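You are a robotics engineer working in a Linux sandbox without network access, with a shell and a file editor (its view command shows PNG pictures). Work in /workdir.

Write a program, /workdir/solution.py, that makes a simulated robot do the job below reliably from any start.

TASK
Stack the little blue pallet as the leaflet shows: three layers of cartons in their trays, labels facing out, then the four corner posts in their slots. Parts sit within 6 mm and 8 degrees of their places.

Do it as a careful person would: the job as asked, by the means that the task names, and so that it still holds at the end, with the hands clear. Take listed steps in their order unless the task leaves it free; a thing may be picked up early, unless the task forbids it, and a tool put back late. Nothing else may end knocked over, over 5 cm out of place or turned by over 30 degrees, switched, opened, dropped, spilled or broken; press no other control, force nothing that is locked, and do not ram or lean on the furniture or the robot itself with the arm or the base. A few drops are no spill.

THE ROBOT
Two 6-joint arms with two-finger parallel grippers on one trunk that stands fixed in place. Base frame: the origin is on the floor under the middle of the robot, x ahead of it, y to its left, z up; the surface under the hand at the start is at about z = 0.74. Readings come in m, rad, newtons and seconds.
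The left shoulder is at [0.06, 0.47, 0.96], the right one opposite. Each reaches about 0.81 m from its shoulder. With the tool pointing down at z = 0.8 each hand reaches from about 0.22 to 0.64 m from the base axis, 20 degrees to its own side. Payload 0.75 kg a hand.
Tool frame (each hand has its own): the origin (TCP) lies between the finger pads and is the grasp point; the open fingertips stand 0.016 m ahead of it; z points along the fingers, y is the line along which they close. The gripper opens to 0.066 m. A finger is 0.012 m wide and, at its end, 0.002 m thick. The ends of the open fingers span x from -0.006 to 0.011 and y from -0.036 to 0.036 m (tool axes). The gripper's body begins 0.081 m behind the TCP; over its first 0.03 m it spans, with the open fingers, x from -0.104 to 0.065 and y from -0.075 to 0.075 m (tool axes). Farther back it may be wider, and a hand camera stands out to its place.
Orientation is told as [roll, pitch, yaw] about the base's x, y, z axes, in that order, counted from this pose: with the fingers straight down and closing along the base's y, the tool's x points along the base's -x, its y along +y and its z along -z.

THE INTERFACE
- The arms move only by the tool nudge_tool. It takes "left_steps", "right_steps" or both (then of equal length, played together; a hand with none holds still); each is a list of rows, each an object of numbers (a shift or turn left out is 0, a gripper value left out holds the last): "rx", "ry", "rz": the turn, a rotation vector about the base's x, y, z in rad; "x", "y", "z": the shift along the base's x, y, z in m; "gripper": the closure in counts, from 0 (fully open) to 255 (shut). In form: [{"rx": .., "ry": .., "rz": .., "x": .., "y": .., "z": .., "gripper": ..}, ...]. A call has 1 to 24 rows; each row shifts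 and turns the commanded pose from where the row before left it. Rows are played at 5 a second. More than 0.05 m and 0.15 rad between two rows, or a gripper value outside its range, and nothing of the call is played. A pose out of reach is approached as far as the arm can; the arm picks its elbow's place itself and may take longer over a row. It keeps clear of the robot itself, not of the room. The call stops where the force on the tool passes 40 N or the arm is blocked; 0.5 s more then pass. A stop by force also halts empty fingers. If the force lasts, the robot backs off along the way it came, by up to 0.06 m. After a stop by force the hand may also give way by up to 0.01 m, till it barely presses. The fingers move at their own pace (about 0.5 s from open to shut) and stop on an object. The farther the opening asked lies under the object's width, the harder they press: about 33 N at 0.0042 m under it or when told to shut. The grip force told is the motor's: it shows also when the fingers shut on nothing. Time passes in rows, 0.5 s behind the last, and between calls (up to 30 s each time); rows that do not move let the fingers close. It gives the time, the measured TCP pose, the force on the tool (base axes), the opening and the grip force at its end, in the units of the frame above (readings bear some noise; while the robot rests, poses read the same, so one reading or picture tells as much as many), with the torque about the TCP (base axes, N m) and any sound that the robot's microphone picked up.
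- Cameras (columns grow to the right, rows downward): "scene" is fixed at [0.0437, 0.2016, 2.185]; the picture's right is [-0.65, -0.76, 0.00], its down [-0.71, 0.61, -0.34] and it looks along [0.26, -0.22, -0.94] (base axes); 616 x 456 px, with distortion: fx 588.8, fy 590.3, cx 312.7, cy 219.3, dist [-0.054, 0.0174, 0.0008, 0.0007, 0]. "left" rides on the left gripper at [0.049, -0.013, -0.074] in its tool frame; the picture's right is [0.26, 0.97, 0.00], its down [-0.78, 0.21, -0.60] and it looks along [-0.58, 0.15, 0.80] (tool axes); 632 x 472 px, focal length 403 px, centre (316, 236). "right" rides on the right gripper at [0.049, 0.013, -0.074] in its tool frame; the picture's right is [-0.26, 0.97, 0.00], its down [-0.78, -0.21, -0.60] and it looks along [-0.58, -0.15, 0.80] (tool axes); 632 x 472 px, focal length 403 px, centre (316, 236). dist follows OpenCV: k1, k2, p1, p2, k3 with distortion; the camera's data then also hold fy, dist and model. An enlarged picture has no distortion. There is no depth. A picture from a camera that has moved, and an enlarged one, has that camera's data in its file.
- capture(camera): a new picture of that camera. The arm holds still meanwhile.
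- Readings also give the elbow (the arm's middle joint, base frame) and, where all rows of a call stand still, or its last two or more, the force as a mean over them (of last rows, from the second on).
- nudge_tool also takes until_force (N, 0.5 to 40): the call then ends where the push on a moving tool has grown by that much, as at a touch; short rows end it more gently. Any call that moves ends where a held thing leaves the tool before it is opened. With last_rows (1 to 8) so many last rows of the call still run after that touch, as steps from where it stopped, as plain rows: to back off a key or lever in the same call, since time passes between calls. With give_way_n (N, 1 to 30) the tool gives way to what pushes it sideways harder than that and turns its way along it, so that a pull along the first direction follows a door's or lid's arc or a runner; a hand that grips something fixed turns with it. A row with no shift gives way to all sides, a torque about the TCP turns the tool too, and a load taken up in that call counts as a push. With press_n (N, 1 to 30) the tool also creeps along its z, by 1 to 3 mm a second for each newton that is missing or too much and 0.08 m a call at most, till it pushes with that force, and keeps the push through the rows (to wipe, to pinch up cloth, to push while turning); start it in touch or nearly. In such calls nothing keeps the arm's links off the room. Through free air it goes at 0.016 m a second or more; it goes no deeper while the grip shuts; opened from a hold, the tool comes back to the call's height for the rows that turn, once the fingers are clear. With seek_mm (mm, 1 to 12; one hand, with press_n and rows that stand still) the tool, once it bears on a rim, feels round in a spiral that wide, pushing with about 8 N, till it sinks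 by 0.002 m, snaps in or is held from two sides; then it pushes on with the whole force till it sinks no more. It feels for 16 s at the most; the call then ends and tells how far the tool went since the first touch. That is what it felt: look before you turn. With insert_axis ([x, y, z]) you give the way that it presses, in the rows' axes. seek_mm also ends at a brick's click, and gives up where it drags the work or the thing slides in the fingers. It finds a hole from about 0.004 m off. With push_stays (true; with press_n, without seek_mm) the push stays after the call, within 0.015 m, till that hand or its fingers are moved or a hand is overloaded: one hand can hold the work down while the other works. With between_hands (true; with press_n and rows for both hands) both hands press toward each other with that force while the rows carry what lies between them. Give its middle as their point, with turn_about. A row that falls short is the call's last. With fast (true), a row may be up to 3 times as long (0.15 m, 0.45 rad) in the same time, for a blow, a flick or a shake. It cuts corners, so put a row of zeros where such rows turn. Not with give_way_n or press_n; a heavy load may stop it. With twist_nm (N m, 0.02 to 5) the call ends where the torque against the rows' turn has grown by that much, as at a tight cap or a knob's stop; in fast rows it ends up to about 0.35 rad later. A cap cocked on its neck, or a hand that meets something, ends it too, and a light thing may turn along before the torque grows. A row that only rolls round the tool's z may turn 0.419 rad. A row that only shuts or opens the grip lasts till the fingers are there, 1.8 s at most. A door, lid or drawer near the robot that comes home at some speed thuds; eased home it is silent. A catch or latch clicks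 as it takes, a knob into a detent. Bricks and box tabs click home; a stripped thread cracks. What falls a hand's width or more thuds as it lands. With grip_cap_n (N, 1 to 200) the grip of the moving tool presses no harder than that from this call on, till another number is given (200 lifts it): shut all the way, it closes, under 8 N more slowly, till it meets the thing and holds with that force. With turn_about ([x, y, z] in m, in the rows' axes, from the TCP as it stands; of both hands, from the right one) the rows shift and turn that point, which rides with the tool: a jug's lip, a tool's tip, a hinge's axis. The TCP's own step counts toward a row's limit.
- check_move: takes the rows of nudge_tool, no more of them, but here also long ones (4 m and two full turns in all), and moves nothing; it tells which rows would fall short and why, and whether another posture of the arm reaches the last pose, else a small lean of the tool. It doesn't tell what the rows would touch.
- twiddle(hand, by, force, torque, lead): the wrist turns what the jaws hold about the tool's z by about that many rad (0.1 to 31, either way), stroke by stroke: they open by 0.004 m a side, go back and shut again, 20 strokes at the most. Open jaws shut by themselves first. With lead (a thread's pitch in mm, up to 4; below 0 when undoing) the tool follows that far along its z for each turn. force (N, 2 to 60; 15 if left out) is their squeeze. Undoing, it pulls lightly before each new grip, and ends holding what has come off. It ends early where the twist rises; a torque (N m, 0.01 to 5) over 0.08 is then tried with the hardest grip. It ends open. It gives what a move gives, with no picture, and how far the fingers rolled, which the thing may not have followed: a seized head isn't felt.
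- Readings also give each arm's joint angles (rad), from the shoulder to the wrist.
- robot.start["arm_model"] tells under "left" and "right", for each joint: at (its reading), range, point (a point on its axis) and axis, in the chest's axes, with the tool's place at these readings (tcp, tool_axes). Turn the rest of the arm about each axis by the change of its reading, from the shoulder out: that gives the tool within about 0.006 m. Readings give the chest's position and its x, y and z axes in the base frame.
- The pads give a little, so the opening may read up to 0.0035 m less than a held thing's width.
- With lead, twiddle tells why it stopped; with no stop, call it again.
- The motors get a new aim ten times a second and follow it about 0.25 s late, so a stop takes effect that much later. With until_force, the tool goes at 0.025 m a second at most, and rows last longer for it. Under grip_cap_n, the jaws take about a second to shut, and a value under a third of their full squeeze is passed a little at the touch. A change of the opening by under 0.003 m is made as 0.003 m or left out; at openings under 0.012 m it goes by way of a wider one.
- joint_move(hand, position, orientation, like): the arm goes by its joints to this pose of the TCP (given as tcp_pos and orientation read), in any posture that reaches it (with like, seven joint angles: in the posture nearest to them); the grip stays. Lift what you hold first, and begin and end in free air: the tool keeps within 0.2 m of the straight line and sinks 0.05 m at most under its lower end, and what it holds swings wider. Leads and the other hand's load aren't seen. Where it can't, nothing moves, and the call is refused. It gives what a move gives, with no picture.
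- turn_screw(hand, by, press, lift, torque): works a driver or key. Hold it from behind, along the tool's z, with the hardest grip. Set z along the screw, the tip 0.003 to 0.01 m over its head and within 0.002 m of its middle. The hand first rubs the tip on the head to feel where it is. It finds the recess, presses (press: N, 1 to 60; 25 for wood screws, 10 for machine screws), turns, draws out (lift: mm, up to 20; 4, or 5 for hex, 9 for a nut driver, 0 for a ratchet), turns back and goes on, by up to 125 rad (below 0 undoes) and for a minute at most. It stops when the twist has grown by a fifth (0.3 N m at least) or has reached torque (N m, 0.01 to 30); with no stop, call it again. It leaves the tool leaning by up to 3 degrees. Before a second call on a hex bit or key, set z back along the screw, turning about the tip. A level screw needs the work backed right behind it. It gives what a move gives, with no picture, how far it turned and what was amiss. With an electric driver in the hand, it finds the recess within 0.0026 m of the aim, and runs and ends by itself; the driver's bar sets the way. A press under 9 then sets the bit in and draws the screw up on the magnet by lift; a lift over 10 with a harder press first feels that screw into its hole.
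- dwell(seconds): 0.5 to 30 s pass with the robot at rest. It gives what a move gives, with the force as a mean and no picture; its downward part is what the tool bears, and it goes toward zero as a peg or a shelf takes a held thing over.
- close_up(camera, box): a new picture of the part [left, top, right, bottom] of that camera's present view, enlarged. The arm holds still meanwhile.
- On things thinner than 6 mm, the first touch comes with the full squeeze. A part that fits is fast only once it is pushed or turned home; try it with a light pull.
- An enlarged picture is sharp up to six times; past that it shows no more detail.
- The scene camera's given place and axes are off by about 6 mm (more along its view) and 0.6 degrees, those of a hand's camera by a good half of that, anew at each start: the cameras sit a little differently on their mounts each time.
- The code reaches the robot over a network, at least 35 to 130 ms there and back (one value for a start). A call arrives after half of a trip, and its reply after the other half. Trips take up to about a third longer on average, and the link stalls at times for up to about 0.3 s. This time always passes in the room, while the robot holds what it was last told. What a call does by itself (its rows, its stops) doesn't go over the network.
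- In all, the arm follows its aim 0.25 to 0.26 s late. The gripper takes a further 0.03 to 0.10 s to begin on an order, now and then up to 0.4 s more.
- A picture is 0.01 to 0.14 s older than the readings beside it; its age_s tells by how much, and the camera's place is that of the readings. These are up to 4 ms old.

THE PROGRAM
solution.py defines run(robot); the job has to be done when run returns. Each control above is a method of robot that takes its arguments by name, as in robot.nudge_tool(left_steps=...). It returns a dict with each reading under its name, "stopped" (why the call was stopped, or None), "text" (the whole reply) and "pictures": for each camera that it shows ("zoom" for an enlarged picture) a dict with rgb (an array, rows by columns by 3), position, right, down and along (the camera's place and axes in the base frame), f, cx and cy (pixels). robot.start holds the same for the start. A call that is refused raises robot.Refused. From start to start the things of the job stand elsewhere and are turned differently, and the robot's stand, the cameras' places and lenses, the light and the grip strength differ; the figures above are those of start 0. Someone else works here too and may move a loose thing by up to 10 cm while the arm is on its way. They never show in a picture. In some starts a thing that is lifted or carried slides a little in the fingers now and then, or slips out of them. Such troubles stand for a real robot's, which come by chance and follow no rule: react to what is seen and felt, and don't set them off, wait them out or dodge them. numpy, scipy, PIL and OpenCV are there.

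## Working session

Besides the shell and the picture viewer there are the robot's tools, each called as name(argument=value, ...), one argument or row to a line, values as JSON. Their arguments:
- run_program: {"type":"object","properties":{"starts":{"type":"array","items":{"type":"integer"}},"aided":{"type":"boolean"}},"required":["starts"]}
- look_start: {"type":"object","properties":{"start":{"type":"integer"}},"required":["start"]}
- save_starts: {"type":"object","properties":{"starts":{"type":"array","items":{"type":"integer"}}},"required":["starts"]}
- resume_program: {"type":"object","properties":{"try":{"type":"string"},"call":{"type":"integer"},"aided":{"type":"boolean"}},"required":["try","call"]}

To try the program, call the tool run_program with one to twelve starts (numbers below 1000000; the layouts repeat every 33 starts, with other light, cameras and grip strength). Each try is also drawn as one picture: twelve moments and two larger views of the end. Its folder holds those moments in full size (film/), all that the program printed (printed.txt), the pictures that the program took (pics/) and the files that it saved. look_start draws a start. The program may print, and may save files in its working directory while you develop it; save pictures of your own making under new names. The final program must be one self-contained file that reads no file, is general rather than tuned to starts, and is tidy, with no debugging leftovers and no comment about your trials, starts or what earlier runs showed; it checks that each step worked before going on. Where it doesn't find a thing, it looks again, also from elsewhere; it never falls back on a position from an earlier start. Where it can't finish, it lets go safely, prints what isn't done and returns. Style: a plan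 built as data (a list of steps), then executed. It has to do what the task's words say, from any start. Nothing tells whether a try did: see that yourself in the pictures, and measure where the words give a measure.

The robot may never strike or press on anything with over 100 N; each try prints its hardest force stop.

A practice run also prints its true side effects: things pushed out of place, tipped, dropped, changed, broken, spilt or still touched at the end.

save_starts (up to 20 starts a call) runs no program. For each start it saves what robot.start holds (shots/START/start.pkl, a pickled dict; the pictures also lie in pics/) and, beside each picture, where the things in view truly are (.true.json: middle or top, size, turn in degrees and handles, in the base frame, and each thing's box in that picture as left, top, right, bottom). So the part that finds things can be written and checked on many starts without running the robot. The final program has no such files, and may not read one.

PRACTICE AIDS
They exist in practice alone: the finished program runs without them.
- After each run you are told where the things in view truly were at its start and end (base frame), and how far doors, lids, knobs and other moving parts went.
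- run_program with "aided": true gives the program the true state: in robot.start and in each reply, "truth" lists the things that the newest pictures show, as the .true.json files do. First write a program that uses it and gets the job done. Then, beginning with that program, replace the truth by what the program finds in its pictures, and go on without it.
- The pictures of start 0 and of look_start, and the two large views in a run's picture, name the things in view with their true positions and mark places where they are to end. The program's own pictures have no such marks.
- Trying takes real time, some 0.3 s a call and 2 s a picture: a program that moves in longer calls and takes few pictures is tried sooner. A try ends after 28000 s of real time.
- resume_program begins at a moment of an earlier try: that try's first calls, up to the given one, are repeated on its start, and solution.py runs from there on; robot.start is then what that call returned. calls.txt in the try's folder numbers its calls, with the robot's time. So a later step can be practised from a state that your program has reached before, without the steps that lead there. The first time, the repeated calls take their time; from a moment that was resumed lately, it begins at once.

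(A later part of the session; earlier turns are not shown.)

```bash
cd /workdir && cat src/04_vision.py src/05_arm.py
```

```text
# ---------------------------------------------------------------- pictures

OPPONENT = np.array([[1 / 3, 1 / 3, 1 / 3], [2.0, -2.0, 0.0], [1.2, 1.2, -2.4]])
CHROMA = np.array([[1.0, -1.0, 0.0], [0.5, 0.5, -1.0], [1 / 3, 1 / 3, 1 / 3]])
Samples = namedtuple("Samples", "points tangents contrast strength weight length")
Match = namedtuple("Match", "pose information pull share support length surprise")


def camera_pose(picture):
    axes = np.array([picture["right"], picture["down"], picture["along"]]).T
    return compose(Rotation.from_matrix(axes).as_matrix(), picture["position"])


def convincing(match):
    return match is not None and match.share > 0.55 and match.support > 0.2 and match.length > 0.04


class View:
    """One undistorted picture, taken by a camera that is a node of the estimate."""

    def __init__(self, picture, camera):
        self.camera, self.rgb = camera, np.asarray(picture["rgb"])
        self.focal, self.middle = picture["f"], np.array([picture["cx"], picture["cy"]]) - 0.5
        self.size = np.array(self.rgb.shape[1::-1])
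        self.light = cv2.GaussianBlur((self.rgb.astype(np.float32) + 12) ** 2, (0, 0), 0.6)
        self.hidden = np.zeros(self.rgb.shape[:2], np.uint8)
        self.random = np.random.default_rng(0)
        self.tints = self.colours = None

    def project(self, points):
        local = carry(inverse(self.camera.pose()), points)
        return self.middle + self.focal * local[..., :2] / np.maximum(local[..., 2:], 1e-3), local[..., 2]

    def rays(self, pixels):
        return np.c_[(pixels - self.middle) / self.focal, np.ones(len(pixels))] @ self.camera.pose()[:3, :3].T

    def lookup(self, image, pixels):
        index = np.clip(np.rint(pixels), 0, self.size - 1).astype(int)
        return image[index[..., 1], index[..., 0]]

    def shows(self, pixels):
        inside = ((pixels > 3) & (pixels < self.size - 4)).all(-1)
        return inside & (self.lookup(self.hidden, pixels) == 0)

    def in_sight(self, points, scene):
        pixels, depth = self.project(points)
        met = cast(self.camera.pose()[:3, 3], self.rays(pixels), scene)[0]
        return self.shows(pixels) & (met > depth - 3 * MM)

    def hide_hull(self, points, margin):
        pixels, depth = self.project(points)
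        hull = cv2.convexHull(np.clip(pixels[depth > 0.004], -9000, 9000).astype(np.int32))
        cv2.fillConvexPoly(self.hidden, hull, 1)
        cv2.polylines(self.hidden, [hull], True, 1, 2 * margin)

    def hide_balls(self, points, radii):
        for pixel, depth, radius in zip(*self.project(points), radii):
            if depth > 0.05 and np.abs(pixel).max() < 5000:
                cv2.circle(self.hidden, (int(pixel[0]), int(pixel[1])), int(self.focal * radius / depth), 1, -1)

    # Edges

    def edge_samples(self, shape, pose, others):
        """Points on those edges of a shape that should show, with the contrast expected across them."""
        ends = self.project(carry(pose, shape.edges.reshape(-1, 3)))[0].reshape(-1, 2, 2)
        lengths = np.minimum(norm(ends[:, 1] - ends[:, 0], axis=1), 600)
        counts = (lengths / max(6.0, lengths.sum() / 600)).astype(int)
        if counts.sum() < 8:
            return None
        edge = np.repeat(np.arange(len(counts)), counts)
        part = (np.arange(len(edge)) - (np.cumsum(counts) - counts)[edge] + 0.5) / counts[edge]
        span = shape.edges[edge, 1] - shape.edges[edge, 0]
        points, tangents = shape.edges[edge, 0] + part[:, None] * span, span / norm(span, axis=1, keepdims=True)
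        pixels, normals, _, depth = self.linearise(points, tangents, pose)
        rays = self.rays(np.vstack([pixels + 0.3 * normals, pixels - 0.3 * normals]))
        met, colour = cast(self.camera.pose()[:3, 3], rays, others + [(shape, pose)])
        contrast = np.subtract(*np.split(colour @ OPPONENT.T, 2))
        strength = norm(contrast, axis=1)
        keep = (self.shows(pixels) & (depth > 0.02) & (strength > 0.15)
                & (np.abs(np.minimum(*np.split(met, 2)) - depth) < MM + 0.006 * depth))
        if keep.sum() < 8:
            return None
        bias = 0.3 ** 2 + (0.25 * MM * self.focal / depth[keep]) ** 2
        weight = 1 / (0.4 ** 2 + bias * np.bincount(edge[keep])[edge[keep]] / 2)
        return Samples(points[keep], tangents[keep], contrast[keep] / strength[keep, None], strength[keep],
                       weight, (norm(span, axis=1) / counts[edge])[keep])

    def linearise(self, points, tangents, pose):
        """Pixels and normals of edge points, and their travel along the normal for a twist of the body."""
        relative = inverse(self.camera.pose()) @ pose
        local, along = carry(relative, points), tangents @ relative[:3, :3].T
        depth = np.maximum(local[:, 2:], 1e-3)
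        slope = local[:, :2] / depth
        direction = along[:, :2] - slope * along[:, 2:]
        normals = direction[:, ::-1] * [1, -1] / (norm(direction, axis=1, keepdims=True) + 1e-9)
        push = (np.c_[normals, -(normals * slope).sum(1)] * self.focal / depth) @ relative[:3, :3]
        return self.middle + self.focal * slope, normals, np.c_[push, np.cross(points, push)], local[:, 2]

    def gradients(self, samples, pixels, normals, reach, step):
        """The expected kind of contrast at offsets from -reach to reach across each edge point."""
        offsets = np.arange(-reach - 1, reach + 1.01, step)
        line = pixels[:, None] + offsets[None, :, None] * normals[:, None]
        light = 0
        for aside in (-1.5, 0, 1.5):
            at = (line + aside * normals[:, None, ::-1] * [-1, 1]).astype(np.float32)
            light = light + cv2.remap(self.light, at, None, cv2.INTER_LINEAR, borderMode=cv2.BORDER_REPLICATE)
        light = light / light.mean(1, keepdims=True) if step < 1 else np.log(light)
        gap = round(2 / step)
        return np.einsum("ntc,nc->nt", light[:, gap:] - light[:, :-gap], samples.contrast @ OPPONENT) / 2

    def search(self, samples, pose, spread, reach):
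        """The twist within a spread that lays most edge points on edges, by the cross-entropy method."""
        pixels, normals, travel, _ = self.linearise(samples.points, samples.tangents, pose)
        slope = self.gradients(samples, pixels, normals, reach, 1)
        score = np.clip(slope / (np.abs(slope) + 0.15 * samples.strength[:, None] + 0.03), 0, 1).astype(np.float32)
        slack = 1 + 2 * (reach // 25)
        score = cv2.GaussianBlur(cv2.dilate(score, np.ones((1, slack))), (0, 1), 0.6 + reach / 30)
        score *= (np.sqrt(samples.weight) / np.sqrt(samples.weight).sum())[:, None]
        best, root, prior, rows = np.zeros(6), np.linalg.cholesky(spread) * 1.2, inverse(spread), np.arange(len(score))
        for _ in range(5):
            twists = best + np.vstack([np.zeros(6), self.random.standard_normal((60 * reach + 200, 6)) @ root.T])
            columns = np.clip(np.rint(twists @ travel.T).astype(int) + reach, 0, 2 * reach)
            merit = 80 * score[rows, columns].sum(1) - 0.5 * (twists @ prior * twists).sum(1)
            elite = twists[np.argsort(-merit)[:25]]
            best, root = elite[0], np.linalg.cholesky(0.7 * np.cov(elite.T) + 1e-4 * spread)
        return best

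    def match(self, shape, expected, spread, others, guess=None, max_reach=60):
        """Fits a shape near its expected pose or, within the same spread, near a rough guess."""
        pose, scope = expected, spread
        if guess is not None:
            sight = carry(inverse(guess), self.camera.pose()[None, :3, 3])[0]
            weight = np.diag([1, 1, 1, 0, 0, (5 * MM / (6 * DEG)) ** 2]) / (5 * MM) ** 2
            weight[:3, :3] -= np.outer(sight, sight) / (norm(sight) * 5 * MM) ** 2
            scope = inverse(inverse(spread) + weight)
            away = twist_of(inverse(guess) @ expected)
            pose = guess @ displace(away - scope @ weight @ away)
        for _ in range(3):
            samples = self.edge_samples(shape, pose, others)
            if samples is None:
                return None
            travel = self.linearise(samples.points, samples.tangents, pose)[2]
            reach = int(3 * np.sqrt(np.percentile((travel @ scope * travel).sum(1), 90)))
            if reach > 1.5 * max_reach:
                return None
            if reach <= 3:
                break
            pose = pose @ displace(self.search(samples, pose, scope, min(reach, max_reach)))
            scope = inverse(inverse(scope) + travel.T @ travel / len(travel) / (reach / 14) ** 2)
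        return self.refine(shape, pose, expected, inverse(spread), samples, others)

    def refine(self, shape, pose, expected, prior, samples, others):
        for reach in (4, 3, 2.5):
            if reach == 3:
                samples = self.edge_samples(shape, pose, others) or samples
            pixels, normals, travel, depth = self.linearise(samples.points, samples.tangents, pose)
            slope = self.gradients(samples, pixels, normals, reach, 0.5)
            peak, rows = np.clip(slope.argmax(1), 1, slope.shape[1] - 2), np.arange(len(slope))
            before, top, after = (slope[rows, peak + k] for k in (-1, 0, 1))
            fraction = np.clip(0.5 * (before - after) / np.minimum(before - 2 * top + after, -1e-6), -1, 1)
            offset = (peak + fraction) / 2 - reach
            found = (top > 0.04 + 0.05 * samples.strength) & (np.abs(offset) < reach - 0.5)
            slack = np.hypot(0.6, 0.25 * MM * self.focal / depth)
            away, step = twist_of(inverse(expected) @ pose), np.zeros(6)
            for _ in range(5):
                weighted = travel.T * (found * samples.weight / (1 + ((offset - travel @ step) / slack) ** 2))
                step = np.linalg.solve(weighted @ travel + prior, weighted @ offset - prior @ away)
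            pose = pose @ displace(step)
        rest = offset - travel @ step
        agree = found & (np.abs(rest) < 2 * slack)
        floor = np.diag(doubt(1, 1, 1, 1) ** -2)
        held, possible = ((travel.T * samples.weight * chosen) @ travel + floor for chosen in (agree, 1))
        share = (np.sqrt(samples.weight) * agree).sum() / np.sqrt(samples.weight).sum()
        return Match(pose, weighted @ travel, weighted @ rest, share, eigh(held, possible, eigvals_only=True)[0],
                     samples.length.sum(), (away + step) @ prior @ (away + step))

    # Colours

    def mat_tint(self):
        """The commonest colour where the mat should be, as red-green, yellow-blue and brightness."""
        pixels = self.project(grid(np.arange(0.28, 0.7, 0.006), np.arange(-0.55, 0.55, 0.006), (TABLE,)))[0]
        light = self.lookup(self.light, pixels[self.shows(pixels)])
        tints = np.log(light[light.max(1) > 60 ** 2]) / 2 @ CHROMA.T
        tints = tints[np.abs(tints[:, 1] - np.median(tints[:, 1])) < 0.15]
        return np.median(tints[tints[:, 0] < np.percentile(tints[:, 0], 10) + 0.08], axis=0)

    def classify(self, mat):
        self.tints = np.log(self.light) / 2 @ CHROMA.T - mat
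        red, yellow, bright = np.moveaxis(self.tints, -1, 0)
        glare = self.rgb.min(2) > 225
        card = (yellow > 0.23) & (red > 0.15) & ~glare
        lemon = red - 0.2 < 0.35 * yellow
        self.colours = {"white": glare | (red > 0.1) & (np.abs(yellow - 0.02) < 0.2) & (bright > -0.45),
                        "card": card, "brown": card & ~lemon, "yellow": card & lemon,
                        "blue": (yellow < -0.28) & (red < 0.1), "mat": (np.abs(red) < 0.1) & (np.abs(yellow) < 0.2)}

    def probe_scores(self, probes, poses):
        shares, seen = [], 0
        for colour, present, points in probes:
            pixels = self.project(carry(poses, points))[0]
            shown = self.shows(pixels)
            hits = shown & (self.lookup(self.colours[colour], pixels) == present)
            shares.append((hits.sum(1) + 0.3) / (shown.sum(1) + 0.5))
            seen = seen + shown.mean(1) / len(probes)
        return np.where(seen > 0.6, 0.7 * np.mean(shares, 0) + 0.3 * np.min(shares, 0), 0)

    def detect(self, kind, area=MAT, least=0.68):
        """Rough poses of everything on the table that has the colours of this kind, best first."""
        shape = SHAPES[kind]
        pitch = 4 * MM if kind in CARTONS else 6 * MM
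        places = grid(*(np.arange(low, high, pitch) for low, high in area), (TABLE,))
        colour, _, points = shape.probes[0]
        hub = np.array([0, 0, points[:, Z].mean()])
        crowd = cv2.blur(self.colours[colour].astype(np.float32), (9, 9))
        ring = hub + carry(turn(Z, np.arange(4) * QUARTER), (points.mean(0) - hub)[None])[:, 0] * (kind == "pallet")
        pixels = self.project(places[:, None] + ring)[0]
        places = places[(self.shows(pixels) & (self.lookup(crowd, pixels) > 0.2)).sum(1) >= 2]
        yaws = np.arange(-21, 22, 3) if kind == "leaflet" else np.arange(0, 360 / shape.symmetry, 7.5)
        found = []
        for yaw in yaws * DEG:
            poses = upright(places[:, X], places[:, Y], yaw)
            poses = poses[self.probe_scores(shape.probes[:1] + shape.probes[-1:], poses) > 0.3]
            found += [pair for pair in zip(self.probe_scores(shape.probes, poses), poses) if pair[0] > least]
        chosen = []
        for _, pose in sorted(found, key=lambda pair: -pair[0]):
            if all(apart(pose, other) > 0.04 for other in chosen):
                chosen.append(pose)
        return chosen

    def label_evidence(self, pose, scene):
        """Positive if the label shows on the +y side of a carton or is missing from its -y side."""
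        eye = carry(inverse(pose), self.camera.pose()[None, :3, 3])[0] - [0, 0, 20 * MM]
        side = np.sign(eye[Y])
        facing = (abs(eye[Y]) - 22 * MM) / norm(eye)
        height = facing * 24 * MM * self.focal / norm(eye)
        if facing < 0.2 or height < 5:
            return 0.0
        yellows = []
        for along in (np.linspace(-15, 15, 7), (-35, -31, -27, 27, 31, 35)):
            points = carry(pose, grid(along, (22 * side,), (13, 18, 23, 28)) * MM)
            points = points[self.in_sight(points, scene)]
            if len(points) < 9:
                return 0.0
            yellows.append(np.median(self.lookup(self.tints[..., 1], self.project(points)[0])))
        middle, flank = yellows
        if flank < 0.25 or 0.55 < middle / flank < 0.8:
            return 0.0
        return side * min(height / 10, 2.0) * (1 if middle / flank < 0.8 else -1)


# ---------------------------------------------------------------- moving a soft arm

SAG = np.array([[0, -0.2, -0.5, 0, -0.1, 0], [0, -0.11, 0, 0, 0, 0]]) * DEG
FRICTION = np.array([[0.13, 0.35, 0.42, 0.13, 0.12, 0.14], [0, 0.06, 0, 0, 0, 0]]) * DEG
ROW_SHIFT, ROW_TURN, CALL_ROWS = 0.049, 0.148, 24
BRISK, CAREFUL, GENTLE = 0.044, 0.018, 0.007


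class Arm(Node):
    """An arm: its node holds the offsets between the joints' readings and their true angles."""

    def __init__(self, belief, robot, hand):
        self.robot, self.hand, self.offsets = robot, hand, np.zeros(6)
        super().__init__(belief, None, None, np.full(6, 2.2 * DEG))
        self.mount = Node(belief, self, camera_mount(hand), doubt(4, 4, 0.4, 0.4))
        self.camera = Node(belief, self.mount, shift(), doubt(0.15, 0.15, 0.03, 0.03))
        self.read(robot.start)
        self.aim, self.adrift = tool_pose(hand, self.reading), True
        self.extra_lag = np.zeros((2, 6))
        self.held, self.mat_tint = None, None
        self.parking = solve_joints(hand, fingers_at((0.27, -0.64 * HANDS[hand], 1.06), -0.6 * HANDS[hand]))[0]

    def joints(self):
        return self.reading + self.offsets

    def pose(self):
        return tool_pose(self.hand, self.joints())

    def own_twists(self):
        frames = link_frames(self.hand, self.joints())
        return np.array([adjoint(frame)[:, 3 + axis] * (HANDS[self.hand] if axis == Z else 1)
                         for frame, (axis, _) in zip(frames, JOINTS)]).T

    def correct(self, step):
        self.offsets = self.offsets + step

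    def solve(self, tools, reach=REACH):
        """True joint angles for tool poses, and which of the poses can be reached."""
        joints, span = solve_joints(self.hand, tools)
        return joints, (span < reach) & ((joints > JOINT_LOW) & (joints < JOINT_HIGH)).all(-1)

    def balls(self, joints, opening, load=None):
        """Centres and radii of balls that cover the arm and a load, given as points in the tool frame."""
        frames = link_frames(self.hand, joints)
        points = np.vstack([*finger_points(opening)] + ([] if load is None else [load]))
        hand = np.vstack([np.c_[points, np.zeros(len(points))], hand_balls(self.hand)])
        link = grid((0,), (0,), np.linspace(0, 0.3, 7))
        centres = [carry(frames[-1], hand[:, :3]), carry(frames[1], link), carry(frames[2], link)]
        return np.concatenate(centres, -2), np.r_[hand[:, 3], np.full(2 * len(link), 0.042)]

    def load(self):
        return None if self.held is None else carry(self.held.local, OUTLINES[self.held.kind])

    def read(self, reply):
        rotation = Rotation.from_euler("xyz", reply[self.hand + "_orientation"]).as_matrix()
        self.reading = solve_joints(self.hand, compose(rotation, reply[self.hand + "_tcp_pos"]) @ DOWN)[0]
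        self.opening = reply[self.hand + "_finger_gap"]

    def lag(self, reading, direction):
        """How far the motors' aim must lead the joints, for directions of travel from -1 to 1."""
        frames, shoulder = link_frames(self.hand, reading), SHOULDERS[self.hand]
        torque = 8 * apart(frames[2], shoulder) + 12 * apart(frames[3], shoulder)
        terms = np.stack([np.ones_like(torque), torque], -1)
        learned = (self.extra_lag[0] * (1 - direction) + self.extra_lag[1] * (1 + direction)) / 2
        return terms @ SAG + terms @ FRICTION * direction + learned

    def play(self, aims, opening=None):
        rows = []
        for aim in aims:
            move = aim[:3, 3] - self.aim[:3, 3]
            spin = Rotation.from_matrix(aim[:3, :3] @ self.aim[:3, :3].T).as_rotvec()
            parts = int(max(norm(move) / ROW_SHIFT, norm(spin) / ROW_TURN)) + 1
            values = np.round(np.r_[move, spin] / parts, 9).tolist()
            rows += [dict(zip(("x", "y", "z", "rx", "ry", "rz"), values)) for _ in range(parts)]
            self.aim = aim
        if opening is not None:
            rows = rows or [{}]
            rows[0]["gripper"] = 255 if opening == 0 else float(np.clip((66.2 - opening / MM) / 0.26, 0, 255))
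        calls = -(-len(rows) // CALL_ROWS)
        for part in np.array_split(np.array(rows), calls):
            reply = self.robot.nudge_tool(**{self.hand + "_steps": list(part)})
            self.read(reply)
            if reply["stopped"]:
                self.aim, self.adrift = tool_pose(self.hand, self.reading), True
                raise Setback(f"the {self.hand} arm was stopped: {reply['stopped']}")

    def grip(self, opening):
        self.play([], opening)

    def follow(self, waypoints, pace=BRISK, opening=None, free=True):
        """Goes through true joint angles, leading each joint by its lag, and relaxes at the end."""
        corners = np.vstack([self.reading, np.reshape(waypoints, (-1, 6)) - self.offsets])
        fine = np.vstack([np.linspace(a, b, 8, endpoint=False) for a, b in zip(corners, corners[1:])] + [corners[-1]])
        tools = tool_pose(self.hand, fine)
        turns = Rotation.from_matrix(tools[1:, :3, :3] @ tools[:-1, :3, :3].transpose(0, 2, 1)).magnitude()
        effort = np.maximum(norm(np.diff(tools[:, :3, 3], axis=0), axis=1), turns * ROW_SHIFT / ROW_TURN) / pace
        progress = np.r_[0, np.cumsum(effort + 1e-9)]
        speeds = [0.6] + [1] * int(np.ceil(progress[-1] - 1.3)) + [0.5, 0.2] if progress[-1] > 0.5 else [1]
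        marks = np.cumsum(speeds) / np.sum(speeds) * progress[-1]
        path = np.array([np.interp(marks, progress, joint) for joint in fine.T]).T
        directions = [np.zeros(6)]
        for move in np.diff(np.vstack([self.reading, path]), axis=0):
            directions.append(np.clip(directions[-1] + move / (0.08 * DEG), -1, 1))
        last = directions[-1]
        path, directions = np.vstack([path, path[-1], path[-1]]), np.array(directions[1:] + [last, 0 * last])
        self.play(tool_pose(self.hand, path + self.lag(path, directions)), opening)
        if free and not self.adrift:
            short = np.clip(path[-1] - self.reading, -0.7 * DEG, 0.7 * DEG)
            self.extra_lag = np.clip(self.extra_lag + 0.3 * short * [last < -0.99, last > 0.99], -2 * DEG, 2 * DEG)

    def anchor(self):
        """In free air, makes the commanded pose known again."""
        reading = self.reading + self.lag(self.reading, 0)
        self.aim = tool_pose(self.hand, reading)
        angles = Rotation.from_matrix((self.aim @ DOWN)[:3, :3]).as_euler("xyz")
        try:
            self.read(self.robot.joint_move(hand=self.hand, position=self.aim[:3, 3].tolist(),
                                            orientation=angles.tolist(), like=np.insert(reading, 2, 0).tolist()))
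            self.adrift = False
        except self.robot.Refused:
            self.aim = tool_pose(self.hand, self.reading)

    def glide(self, tools, pace=CAREFUL, opening=None, free=True):
        """Goes in straight lines through tool poses."""
        corners = [self.pose(), *np.reshape(tools, (-1, 4, 4))]
        joints, reached = self.solve(np.concatenate([between(a, b, 3) for a, b in zip(corners, corners[1:])]), 0.603)
        if not reached[2::3].all():
            raise Setback(f"a pose is out of the {self.hand} arm's reach")
        self.follow(joints, pace, opening, free)

    def miss(self, tool, points):
        return norm(carry(self.pose(), points) - carry(tool, points), axis=1).max()

    def settle(self, tool, tolerance, points=FINGERTIP[None], tries=4):
        """Corrects the pose until points of the tool frame are within a tolerance of their places."""
        for _ in range(tries):
            if self.miss(tool, points) < tolerance:
                break
            self.glide(tool)
        return self.miss(tool, points)

    def photograph(self, box=None):
        if box is None:
            picture = self.robot.capture(camera=self.hand)["pictures"][self.hand]
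        else:
            picture = self.robot.close_up(camera=self.hand, box=box)["pictures"]["zoom"]
        rotation = (camera_pose(picture) @ inverse(camera_mount(self.hand)))[:3, :3]
        self.reading = solve_joints(self.hand, compose(rotation, tool_pose(self.hand, self.reading)[:3, 3]))[0]
        self.loosen(np.full(6, 0.03 * DEG))
        self.camera.attach(self.mount, shift(), doubt(0.15, 0.15, 0.03, 0.03))
        view = View(picture, self.camera)
        for finger in finger_points(self.opening):
            view.hide_hull(carry(self.pose(), finger), 10)
        self.mat_tint = view.mat_tint() if self.mat_tint is None else self.mat_tint
        view.classify(self.mat_tint)
        return view
```

```bash
cd /workdir && cat src/06_cell.py dev/hook.py dev/x1.py dev/build.py dev/lib.py
```

```text
# ---------------------------------------------------------------- the cell: what is where, and how to get there

ON_TABLE = doubt(2, 0.3, 0.15, 2)
ANYWHERE = doubt(60, 0.3, 0.15, 20)
DISTURBED = doubt(4, 0, 0, 4)
LABEL_SURE = 1.0


def post_seat(corner, inset):
    return turn(Z, corner * QUARTER) @ shift(inset * MM, inset * MM, POST_FOOT * MM)


class Cell:
    """The arms, the cameras and the parts, with the means to look at them and travel among them."""

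    def __init__(self, robot):
        self.robot, self.belief = robot, Belief()
        self.arms = {hand: Arm(self.belief, robot, hand) for hand in HANDS}
        self.scene_picture, self.mat_tint = robot.start["pictures"]["scene"], None
        self.overhead = Node(self.belief, None, camera_pose(self.scene_picture), doubt(7, 14, 0.7, 0.7))
        self.bodies = [Body(self.belief, kind, None, shift(), ANYWHERE)
                       for kind, count in INVENTORY.items() for _ in range(count)]
        for body in self.bodies:
            body.lost = True
        self.pallet, self.leaflet, self.rack = self.bodies[:3]
        self.bodies += [Body(self.belief, "post", self.rack, post_seat(k, 41), doubt(1.2, 0.7, 1, 4)) for k in range(4)]

    def present(self, without=()):
        return [body for body in self.bodies
                if not body.lost and not getattr(body.parent, "lost", False) and body not in without]

    def scene(self, without=()):
        return [(body.shape, body.pose()) for body in self.present(without)]

    def obstacles(self, without=()):
        return Obstacles(self.scene([*without, *(arm.held for arm in self.arms.values())]))

    # Seeing

    def match(self, view, body, guess=None, max_reach=60):
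        spread = self.belief.spread(view.camera, body) + np.diag(doubt(0.2, 0.2, 0.15, 0.15) ** 2)
        return view.match(body.shape, body.pose(), spread, self.scene([body]), guess, max_reach)

    def accept(self, view, body, match):
        seen = inverse(view.camera.pose()) @ match.pose
        if match.surprise > 30:
            body.loosen(np.abs(twist_of(inverse(body.pose()) @ match.pose)) * [1, 1, 0.3, 0.3, 0.3, 1])
        temper = inverse(np.eye(6) + match.information @ np.diag(doubt(0.12, 0.15, 0.12, 0.08) ** 2))
        self.belief.update(view.camera, body, seen, temper @ match.information, temper @ match.pull)
        body.misses = 0

    def measure(self, view, body, guess=None, max_reach=60):
        """Corrects the estimate by one body; False if it is plainly not there, None if that can't be told."""
        match = self.match(view, body, guess, max_reach)
        if convincing(match):
            self.accept(view, body, match)
            return True
        return False if match is not None and match.length > 0.15 and match.share < 0.4 else None

    def confirm(self, view, body):
        """Measures a body that matters now, allowing for a small push if need be."""
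        if self.measure(view, body):
            return True
        body.loosen(DISTURBED)
        return bool(self.measure(view, body))

    def study(self, view, done=()):
        """Measures everything else that the picture shows, and reads the labels in it."""
        eye, measured = view.camera.pose()[:3, 3], list(done)
        for body in sorted(self.present(done), key=lambda b: (b is not self.pallet, norm(b.centre() - eye))):
            pixels, depth = view.project(carry(body.pose(), OUTLINES[body.kind]))
            if np.mean(view.shows(pixels) & (depth > 0)) > 0.3:
                outcome = self.measure(view, body, max_reach=16)
                measured += [body] * bool(outcome)
                body.misses += outcome is False
        for body in measured:
            if body.kind in CARTONS:
                body.label += view.label_evidence(body.pose(), self.scene())
        return measured

    def discover(self, view, area=MAT):
        """Looks for whatever is lost."""
        for kind in INVENTORY:
            lost = [body for body in self.bodies if body.kind == kind and body.lost]
            for guess in view.detect(kind, area) if lost else []:
                taken = [apart(guess, other.pose()) < 0.042 + 0.03 * (other.kind not in CARTONS)
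                         for other in self.present() if other.parent is None]
                if lost and not any(taken):
                    body = min(lost, key=lambda b: apart(b.pose(), guess))
                    if self.adopt(view, body, guess):
                        lost.remove(body)

    def adopt(self, view, body, guess):
        """Tries a rough pose for a lost body and keeps it if the edges agree."""
        last, best = body.pose(), None
        quarters = (0, 1) if body is self.pallet and not self.load() else (0,)
        guesses = [body.nearest_twin(guess) @ turn(Z, k * QUARTER) for k in quarters]
        body.lost = False
        for guess in guesses:
            body.attach(None, guess, ANYWHERE)
            match = self.match(view, body, guess)
            if convincing(match) and match.share > 0.62 and (best is None or match.share > best.share):
                best = match
        body.attach(None, last if best is None else flattened(best.pose), ANYWHERE)
        if best is None:
            body.lost = True
        else:
            self.accept(view, body, best)
            body.label = 0.0
        return not body.lost

    def load(self):
        return [body for body in self.bodies if body.parent is self.pallet]

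    def overhead_view(self, area):
        whole = View(self.scene_picture, self.overhead)
        pixels = whole.project(grid(*area, (TABLE, TABLE + 0.1)))[0]
        box = np.r_[np.clip(pixels.min(0), 0, whole.size - 40), np.clip(pixels.max(0), 40, whole.size)]
        view = View(self.robot.close_up(camera="scene", box=box.astype(int).tolist())["pictures"]["zoom"], self.overhead)
        for arm in self.arms.values():
            centres, radii = arm.balls(arm.joints(), arm.opening)
            view.hide_balls(centres, radii + 0.018)
        self.mat_tint = view.mat_tint() if self.mat_tint is None else self.mat_tint
        view.classify(self.mat_tint)
        return view

    def look(self, arm, body):
        """Takes a picture with a hand's camera; tells whether the body is where it was thought to be."""
        view = arm.photograph()
        found = self.confirm(view, body)
        self.study(view, [body] * found)
        return found

    # Travelling

    def clearance(self, arm, joints, obstacles, opening=None):
        return obstacles.clearance(*arm.balls(joints, arm.opening if opening is None else opening, arm.load()))

    def route(self, arm, goal):
        """The lowest way, straight in the joints but for a rise at either end, that keeps clear of everything."""
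        obstacles, start, best = self.obstacles(), arm.joints(), None
        rise = np.array([0, -1, 0, 0, 0.8, 0])
        wanted = min(0.025, 0.85 * self.clearance(arm, np.array([start, goal]), obstacles).min())
        for lifts in sorted(itertools.product((0, 0.1, 0.2, 0.35, 0.5), repeat=2), key=lambda pair: sum(pair) + max(pair)):
            corners = np.clip([start + lifts[0] * rise, goal + lifts[1] * rise], JOINT_LOW, JOINT_HIGH)
            legs = zip([start, *corners], [*corners, goal], (6, 30, 6))
            room = [self.clearance(arm, np.linspace(*leg), obstacles) for leg in legs]
            margin = min(room[0].min() - wanted, room[2].min() - wanted, room[1].min() - wanted, room[1][3:-3].min() - 0.025)
            if best is None or margin > best[0]:
                best = margin, [*corners, goal]
            if margin >= 0:
                break
        return best[1]

    def travel(self, arm, goal, opening=None):
        for other in self.arms.values():
            if other is not arm:
                self.park(other)
        self.drive(arm, goal, opening)

    def drive(self, arm, goal, opening=None):
        arm.follow(self.route(arm, goal), BRISK, opening)
        if arm.adrift and arm.held is None and arm.pose()[Z, 3] > 1.0:
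            arm.anchor()

    def park(self, arm):
        if np.abs(arm.joints() - arm.parking).max() > 0.15:
            self.drive(arm, arm.parking)

    def viewpoint(self, arm, point, distance, sides=None):
        """Joint angles from which a point shows between the fingers, if possible from one of some directions."""
        sight = np.array([-0.4, -0.11 * HANDS[arm.hand], 0.91])
        tools = np.array([fingers_at((0, 0, 0), *angles) for angles in
                          grid(np.arange(0, 360, 20), (-40, -20, 0, 20, 40), (-25, 0, 25)) * DEG])
        lines = tools[:, :3, :3] @ sight
        tools[:, :3, 3] = point - distance * lines - tools[:, :3, :3] @ arm.mount.local[:3, 3]
        joints, reached = arm.solve(tools)
        astray = np.arccos(np.clip((-lines @ np.transpose([(0, 0, 1)] if sides is None else sides)).max(1), -1, 1))
        cost = astray + 0.2 * np.abs(joints - arm.joints()).max(1) + 0.3 * np.arccos(np.clip(-tools[:, 2, 2], -1, 1))
        obstacles, scene = self.obstacles(), self.scene([arm.held])
        for k in [k for k in np.argsort(cost) if reached[k]]:
            free = cast(point - distance * lines[k], lines[k][None], scene)[0][0] > distance - 0.045
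            if free and self.clearance(arm, joints[k], obstacles) > 0.035:
                return joints[k]
        return None

    def inspect(self, arm, body, distance=0.24, sides=None):
        """Goes and looks at a body."""
        top = body.centre() + [0, 0, 0.0]
        for stretch in (1, 1.4, 1.9):
            joints = self.viewpoint(arm, top, distance * stretch, sides)
            if joints is not None:
                self.travel(arm, joints, None if arm.held else WIDE_OPEN)
                return self.look(arm, body)
        return False

    def nearer_arm(self, body):
        return self.arms["left" if body.centre()[Y] > 0 else "right"]

    # Taking stock

    def survey_from_above(self):
        for arm in self.arms.values():
            self.park(arm)
        for area in (((0.22, 1.0), (-0.66, 0.66)), ((0.24, 0.84), (-0.3, 0.3)),
                     ((0.24, 0.84), (-0.68, -0.08)), ((0.24, 0.84), (0.08, 0.68))):
            view = self.overhead_view(area)
            self.discover(view)
            self.study(view)

    def calibrate(self, arm):
        """Learns an arm's offsets from views of the pallet and of the larger things on its side."""
        centre = self.pallet.centre()
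        for stretch in (0.36, 0.44, 0.52):
            joints = self.viewpoint(arm, centre, stretch)
            if joints is not None:
                self.travel(arm, joints, WIDE_OPEN)
                view = arm.photograph()
                guesses = view.detect("pallet", [(c - 0.12, c + 0.12) for c in centre[:2]], 0.5)
                if guesses and self.measure(view, self.pallet, self.pallet.nearest_twin(guesses[0])):
                    self.study(view, [self.pallet])
                    break
        else:
            raise GiveUp(f"the {arm.hand} camera does not find the pallet")
        marks = [body for body in self.present() if body.kind in ("tray", "rack") and self.nearer_arm(body) is arm]
        for k, body in enumerate([self.pallet, *marks, self.pallet]):
            bearing = (2.2 * k + 1.6) * HANDS[arm.hand]
            self.inspect(arm, body, 0.28, [(0.5 * np.cos(bearing), 0.5 * np.sin(bearing), 0.87)])

    def read_label(self, carton):
        for distance, up in ((0.22, 0.7), (0.3, 0.8), (0.2, 0.55)):
            if abs(carton.label) >= LABEL_SURE:
                break
            across = np.sqrt(1 - up ** 2) * carton.pose()[:3, Y]
            self.inspect(self.nearer_arm(carton), carton, distance, [across + [0, 0, up], -across + [0, 0, up]])
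        return abs(carton.label) >= LABEL_SURE

# ======== development hook (never in the final program)
import threading as _th, os as _os, sys as _sys, faulthandler as _fh, pickle as _pk, time as _time, types as _types, zlib as _zl, traceback as _tb
np.set_printoptions(precision=2,suppress=True,linewidth=220)
def _dog(seconds):
    def bite():
        log('WATCHDOG'); 
        try: _fh.dump_traceback(file=_LOG)
        except Exception: pass
        print('WATCHDOG',flush=True); _os._exit(3)
    t=_th.Timer(seconds,bite); t.daemon=True; t.start()
_LOG=None; _STATE=dict(clock=0,calls=0,pics=0,truth=None,cell=None,view=None,draw=None)
def log(*a):
    if _LOG: print('%6.1f c%d'%(_STATE['clock'],_STATE['calls']),*a,file=_LOG,flush=True)
    else: print(*a)
def name(b): return f"{b.kind}{_STATE['cell'].bodies.index(b)}"
def mmdeg(T): return twist_of(T)/doubt(1,1,1,1)
class _Robot:
    def __init__(s,r): s._r=r; s.start=r.start; s.Refused=r.Refused
    def __getattr__(s,k):
        f=getattr(s._r,k)
        def call(**kw):
            r=f(**kw); _STATE['calls']+=1; _STATE['clock']=r.get('clock',_STATE['clock'])
            if r.get('truth'): _STATE['truth']=r['truth']
            if r.get('stopped'): log('STOPPED',r['stopped'],r['text'][:500])
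            elif 'sound' in r.get('text','') or 'thud' in r.get('text',''): log('SOUND',r['text'][-300:])
            for p in r.get('pictures',{}).values(): _STATE['pic']=p
            _STATE['reply']=r
            return r
        return call
def snapshot(cell):
    idx={id(n):i for i,n in enumerate(cell.belief.nodes)}; out=[]
    for n in cell.belief.nodes:
        d={k:v for k,v in n.__dict__.items() if k not in('belief','robot','mount','camera','parent','held')}
        d['parent']=idx.get(id(n.parent)); 
        if isinstance(n,Arm): d['held']=idx.get(id(n.held))
        out.append(d)
    return dict(nodes=out,P=cell.belief.covariance.astype(np.float64),mat=cell.mat_tint,clock=_STATE['clock'],calls=_STATE['calls'])
def restore(cell,s):
    N=cell.belief.nodes
    for n,d in zip(N,s['nodes']):
        n.__dict__.update(d); n.parent=None if d['parent'] is None else N[d['parent']]
        if 'held' in d: n.held=None if d['held'] is None else N[d['held']]
    cell.belief.covariance=s['P'].copy(); cell.mat_tint=s['mat']
def _flush():
    v=_STATE['view']
    if v is not None and v._n:
        cv2.imwrite('v%03d.jpg'%v._n,v._im,[1,80]); _STATE['view']=None
def _install(files=True):
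    ci=Cell.__init__
    def init(s,robot): ci(s,robot); _STATE['cell']=s
    Cell.__init__=init
    vc=View.classify
    def classify(v,mat):
        vc(v,mat)
        if files: _flush()
        _STATE['pics']+=1; v._n=_STATE['pics']; _STATE['view']=v
        im=v.rgb[:,:,::-1].copy(); im[v.hidden>0]=(im[v.hidden>0]*.7+[60,0,0]).astype(np.uint8); v._im=cv2.resize(im,None,fx=1.5,fy=1.5,interpolation=cv2.INTER_CUBIC)
        c=_STATE['cell']; cam=c.belief.nodes.index(v.camera)
        log('VIEW',v._n,'cam',{2:'left',5:'right'}.get(cam,'scene'))
        if files:
            p={k:x for k,x in _STATE['pic'].items() if k!='rgb'}; p['png']=cv2.imencode('.png',v.rgb)[1]
            with open('snaps.pkl','ab') as f: _pk.dump((v._n,_zl.compress(_pk.dumps(dict(s=snapshot(c),cam=cam,pic=p,hidden=v.hidden,mat=mat,truth=_STATE['truth'])),1)),f)
    View.classify=classify
    cm=Cell.match
    def match(s,view,body,guess=None,max_reach=60):
        m=cm(s,view,body,guess,max_reach)
        if m is not None and hasattr(view,'_im'):
            ok=convincing(m); S=view.edge_samples(body.shape,m.pose,s.scene([body]))
            if S is not None:
                for p in view.project(carry(m.pose,S.points))[0]: cv2.circle(view._im,tuple(np.round((p*1.5+.25)*8).astype(int).tolist()),9,(0,255,0) if ok else (0,0,255),-1,shift=3)
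            log('   ',name(body).ljust(9),'ok' if ok else 'NO','sh %.2f su %.2f L %3d chi %4.1f'%(m.share,m.support,m.length/MM,m.surprise),mmdeg(inverse(body.pose())@m.pose))
        elif max_reach==60: log('   ',name(body),'no match')
        return m
    Cell.match=match
    si=Setback.__init__
    def sinit(s,*a): si(s,*a); log('SETBACK',*a)
    Setback.__init__=sinit
def report(cell):
    tr=_STATE['truth'] or []
    for b in cell.bodies:
        s=''
        if tr and not b.lost and b.kind not in('post','rack','leaflet'):
            t=min(tr,key=lambda t:norm(b.centre()-t['centre'])); s=f"err {(b.centre()-t['centre'])/MM} yaw {wrap(heading(b.pose())/DEG-t['yaw'],360/b.shape.symmetry):.1f}"
            if b.kind in CARTONS: s+=' label %.1f %s'%(b.label,'ok' if b.label*np.cos(heading(b.pose())-t['yaw']*DEG)<0 else 'WRONG' if b.label else '?')
        log(name(b).ljust(9),'LOST' if b.lost else '',b.centre()*1000,'%.1f'%(heading(b.pose())/DEG),s)
    for a in cell.arms.values():
        P=cell.belief.covariance
        log(a.hand,'off',a.offsets/DEG,'+-',np.sqrt(np.diag(P)[a.slot])/DEG,'mount',mmdeg(inverse(camera_mount(a.hand))@a.mount.local),'+-',np.sqrt(np.diag(P)[a.mount.slot])/doubt(1,1,1,1),'lag',a.extra_lag.ravel()/DEG)
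def devrun(robot,body,seconds):
    global _LOG
    _LOG=open('log.txt','w'); _dog(seconds); _install(); _STATE['truth']=robot.start.get('truth'); t=_time.time()
    try: body(_Robot(robot))
    except Exception: log(_tb.format_exc()); print(_tb.format_exc()[-600:])
    _flush()
    if _STATE['cell']: report(_STATE['cell'])
    print('real %.0f s, cpu %.0f s, %d pictures'%(_time.time()-t,_time.process_time(),_STATE['pics']))
def body(robot):
    cell=Cell(robot); cell.survey_from_above(); report(cell)
    for arm in cell.arms.values():
        cell.calibrate(arm)
        for b in cell.present():
            if b.kind in CARTONS and cell.nearer_arm(b) is arm: cell.read_label(b)
    _STATE['truth']=robot.start['truth']
def run(robot): devrun(robot,body,500)
import sys,glob
src=''.join(open(f).read() for f in sorted(glob.glob('/workdir/src/*.py')))
if sys.argv[1]!='final':
    src+=open('/workdir/dev/hook.py').read()+open('/workdir/dev/'+sys.argv[1]+'.py').read()
compile(src,'solution.py','exec'); open('/workdir/solution.py','w').write(src); print(len(src.splitlines()),'lines')
import glob,pickle,json,os,zlib,sys,time
os.environ['OMP_NUM_THREADS']='1'
for _f in sorted(glob.glob('/workdir/src/*.py')): exec(compile(open(_f).read(),_f,'exec'))
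exec(open('/workdir/dev/hook.py').read())
class Stub:
    class Refused(Exception): pass
    def __init__(s,start): s.start=pickle.load(open(f'/workdir/shots/{start%33}/start.pkl','rb'))
def layout(s):
    th={}
    for c in ['scene','left','right']:
        for t in json.load(open(f'/workdir/shots/{s}/pics/000_{c}.true.json'))['things']: th[(t['name'],tuple(t['centre']))]=t
    return list(th.values())
def snaps(run):
    out={}
    with open(glob.glob(f'/workdir/runs/{run}/snaps.pkl')[0],'rb') as f:
        for _ in range(5000):
            try: n,z=pickle.load(f); out[n]=z
            except Exception: break
    return out
def load_view(cell,z,state=True):
    d=pickle.loads(zlib.decompress(z))
    if state: restore(cell,d['s'])
    p=d['pic']; p['rgb']=cv2.imdecode(p['png'],1); v=View(p,cell.belief.nodes[d['cam']]); v.hidden=d['hidden']; _STATE['truth']=d['truth']; v.classify(d['mat']); return v,d
def undistorted(p):
    K=np.array([[p['f'],0,p['cx']-.5],[0,p['fy'],p['cy']-.5],[0,0,1]]); K2=K.copy(); K2[1,1]=p['f']
    return dict(p,rgb=cv2.undistort(p['rgb'],K,np.array(p['dist'],float),None,K2))
```

```bash
cd /workdir && sed -n '/VIEW 11 /,/VIEW 18 /p' runs/012_start7/log.txt | cut -c1-120 | head -90; ls runs/012_start7 | head -40
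```

```text
  43.7 c22 VIEW 11 cam left
  43.7 c22     brown12   ok sh 0.98 su 0.92 L 587 chi  0.7 [-0.28 -0.04 -0.18 -0.    0.04 -0.09]
  43.7 c22     brown13   ok sh 0.94 su 0.78 L 331 chi  0.5 [ 0.15 -0.14 -0.02  0.02  0.06  0.06]
  43.7 c22     brown16   ok sh 0.98 su 0.90 L 418 chi  3.6 [-0.15  0.69 -0.01 -0.05  0.03 -0.1 ]
  43.7 c22     brown11   ok sh 0.98 su 0.92 L 325 chi  1.3 [-0.34  0.01  0.15  0.01  0.03 -0.08]
  43.7 c22     brown15   ok sh 0.97 su 0.91 L 665 chi  0.2 [-0.06 -0.09  0.03  0.01  0.03 -0.03]
  43.7 c22     brown10   ok sh 0.83 su 0.45 L 599 chi  1.1 [-0.17 -0.12  0.12  0.03  0.12  0.15]
  45.9 c24 VIEW 12 cam left
  45.9 c24     brown13   ok sh 1.00 su 1.00 L 599 chi  4.1 [-0.44 -0.68  0.28 -0.01 -0.05 -0.03]
  45.9 c24     brown12   ok sh 0.95 su 0.82 L 357 chi  0.9 [ 0.09  0.11 -0.08 -0.01  0.11 -0.1 ]
  45.9 c24     brown11   ok sh 0.96 su 0.83 L 617 chi  1.7 [ 0.07  0.19  0.27 -0.04  0.1  -0.03]
  45.9 c24     brown10   ok sh 0.99 su 0.86 L 560 chi  0.9 [-0.12  0.06  0.21 -0.04  0.   -0.09]
  45.9 c24     brown17   ok sh 0.99 su 0.96 L 437 chi  0.6 [-0.06 -0.15  0.2   0.04  0.02  0.  ]
  55.2 c27 VIEW 13 cam right
  55.2 c27     pallet0   ok sh 0.97 su 0.88 L 1941 chi  5.1 [-7.48  1.   -5.18  0.76  2.02  3.18]
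  55.2 c27     brown17   ok sh 0.95 su 0.72 L 397 chi  0.8 [ 0.12 -0.26  0.76 -0.18  0.12  0.12]
  55.2 c27     tray4     ok sh 1.00 su 1.00 L 298 chi  0.7 [-0.03 -0.27  0.39 -0.06 -0.07 -0.1 ]
  55.2 c27     brown13   ok sh 0.96 su 0.87 L 384 chi  0.3 [-0.02 -0.01  0.32 -0.03  0.1   0.04]
  55.2 c27     tray3     ok sh 0.90 su 0.75 L 1343 chi  0.9 [ 0.14  0.04  0.18  0.18 -0.04 -0.06]
  55.2 c27     brown12   ok sh 0.98 su 0.91 L 571 chi  1.0 [-0.08  0.13 -0.31 -0.06  0.01  0.01]
  55.2 c27     brown16   ok sh 0.96 su 0.91 L 655 chi  2.0 [ 0.02 -0.29 -0.44 -0.04 -0.03  0.08]
  55.2 c27     tray5     ok sh 0.85 su 0.73 L 1381 chi  2.0 [ 0.17 -0.14  0.19  0.22 -0.06 -0.02]
  59.5 c29 VIEW 14 cam right
  59.5 c29     pallet0   ok sh 0.98 su 0.83 L 1663 chi  2.0 [-2.52 -2.43  0.68  0.13  0.28 -0.24]
  59.5 c29     brown17   ok sh 0.94 su 0.79 L 607 chi  0.5 [-0.1   0.11 -0.4   0.06 -0.04  0.01]
  59.5 c29     brown13   ok sh 0.95 su 0.71 L 368 chi  0.3 [-0.09  0.03  0.17 -0.05  0.03 -0.01]
  67.1 c32 VIEW 15 cam right
  67.1 c32     rack2     NO sh 0.75 su 0.18 L 430 chi  7.8 [-0.62  3.03  0.5   0.07  0.32 -0.17]
  67.1 c32     rack2     ok sh 0.93 su 0.70 L 430 chi  5.6 [-1.12  3.04  3.02  0.11 -0.07 -0.34]
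  67.1 c32     post20    ok sh 0.67 su 0.41 L 275 chi  9.5 [-1.42  2.22  0.81  1.06  0.77 -0.09]
  67.1 c32     post19    ok sh 0.69 su 0.29 L 385 chi  1.7 [-0.11 -1.1  -0.16 -0.13  0.14 -1.78]
  67.1 c32     post21    ok sh 0.91 su 0.79 L 175 chi  2.0 [-0.51 -0.04  0.62  0.17 -0.16  0.12]
  67.1 c32     brown14   ok sh 1.00 su 1.00 L 321 chi 28.9 [-3.35 -4.59 -0.75 -0.22  0.07 -0.21]
  67.1 c32     post18    ok sh 0.87 su 0.71 L 145 chi  1.7 [-0.84  0.69  0.27  0.02  0.15 -0.18]
  72.5 c34 VIEW 16 cam right
  72.5 c34     tray4     ok sh 0.98 su 0.96 L 1161 chi 12.7 [ 1.57  2.58  0.86  0.14 -0.09 -0.04]
  72.5 c34     pallet0   ok sh 0.92 su 0.64 L 1616 chi  1.4 [ 0.2  -0.22  0.23  0.1   0.09 -0.03]
  72.5 c34     leaflet1  ok sh 0.81 su 0.51 L 501 chi  4.2 [-0.04  0.46  0.6   0.15 -0.13  0.21]
  72.5 c34     brown13   ok sh 0.98 su 0.97 L 610 chi  0.8 [-0.01 -0.14  0.3  -0.07 -0.01  0.02]
  72.5 c34     tray3     ok sh 0.91 su 0.56 L 681 chi  1.8 [-0.13 -0.04 -0.4   0.07  0.08 -0.03]
  72.5 c34     brown12   ok sh 1.00 su 1.00 L 132 chi  0.4 [0.05 0.01 0.18 0.01 0.   0.02]
  72.5 c34     brown11   ok sh 1.00 su 1.00 L 134 chi  0.2 [-0.06  0.05  0.11  0.03  0.01  0.  ]
  77.2 c36 VIEW 17 cam right
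  77.2 c36     pallet0   ok sh 0.98 su 0.85 L 1692 chi 15.0 [-2.32  0.56 -1.02 -0.05  0.07 -0.25]
  77.2 c36     brown17   ok sh 1.00 su 1.00 L 428 chi  1.5 [-0.26  0.15 -0.22 -0.05 -0.05 -0.03]
  77.2 c36     tray4     ok sh 0.96 su 0.88 L 643 chi 15.6 [-0.3  -0.69  1.5  -0.31 -0.25 -0.17]
  83.9 c39 VIEW 18 cam right
calls.txt
film
film.png
log.txt
pics
printed.txt
snaps.pkl
solution.py
v001.jpg
v002.jpg
v003.jpg
v004.jpg
v005.jpg
v006.jpg
v007.jpg
v008.jpg
v009.jpg
v010.jpg
v011.jpg
v012.jpg
v013.jpg
v014.jpg
v015.jpg
v016.jpg
v017.jpg
v018.jpg
v019.jpg
v020.jpg
```

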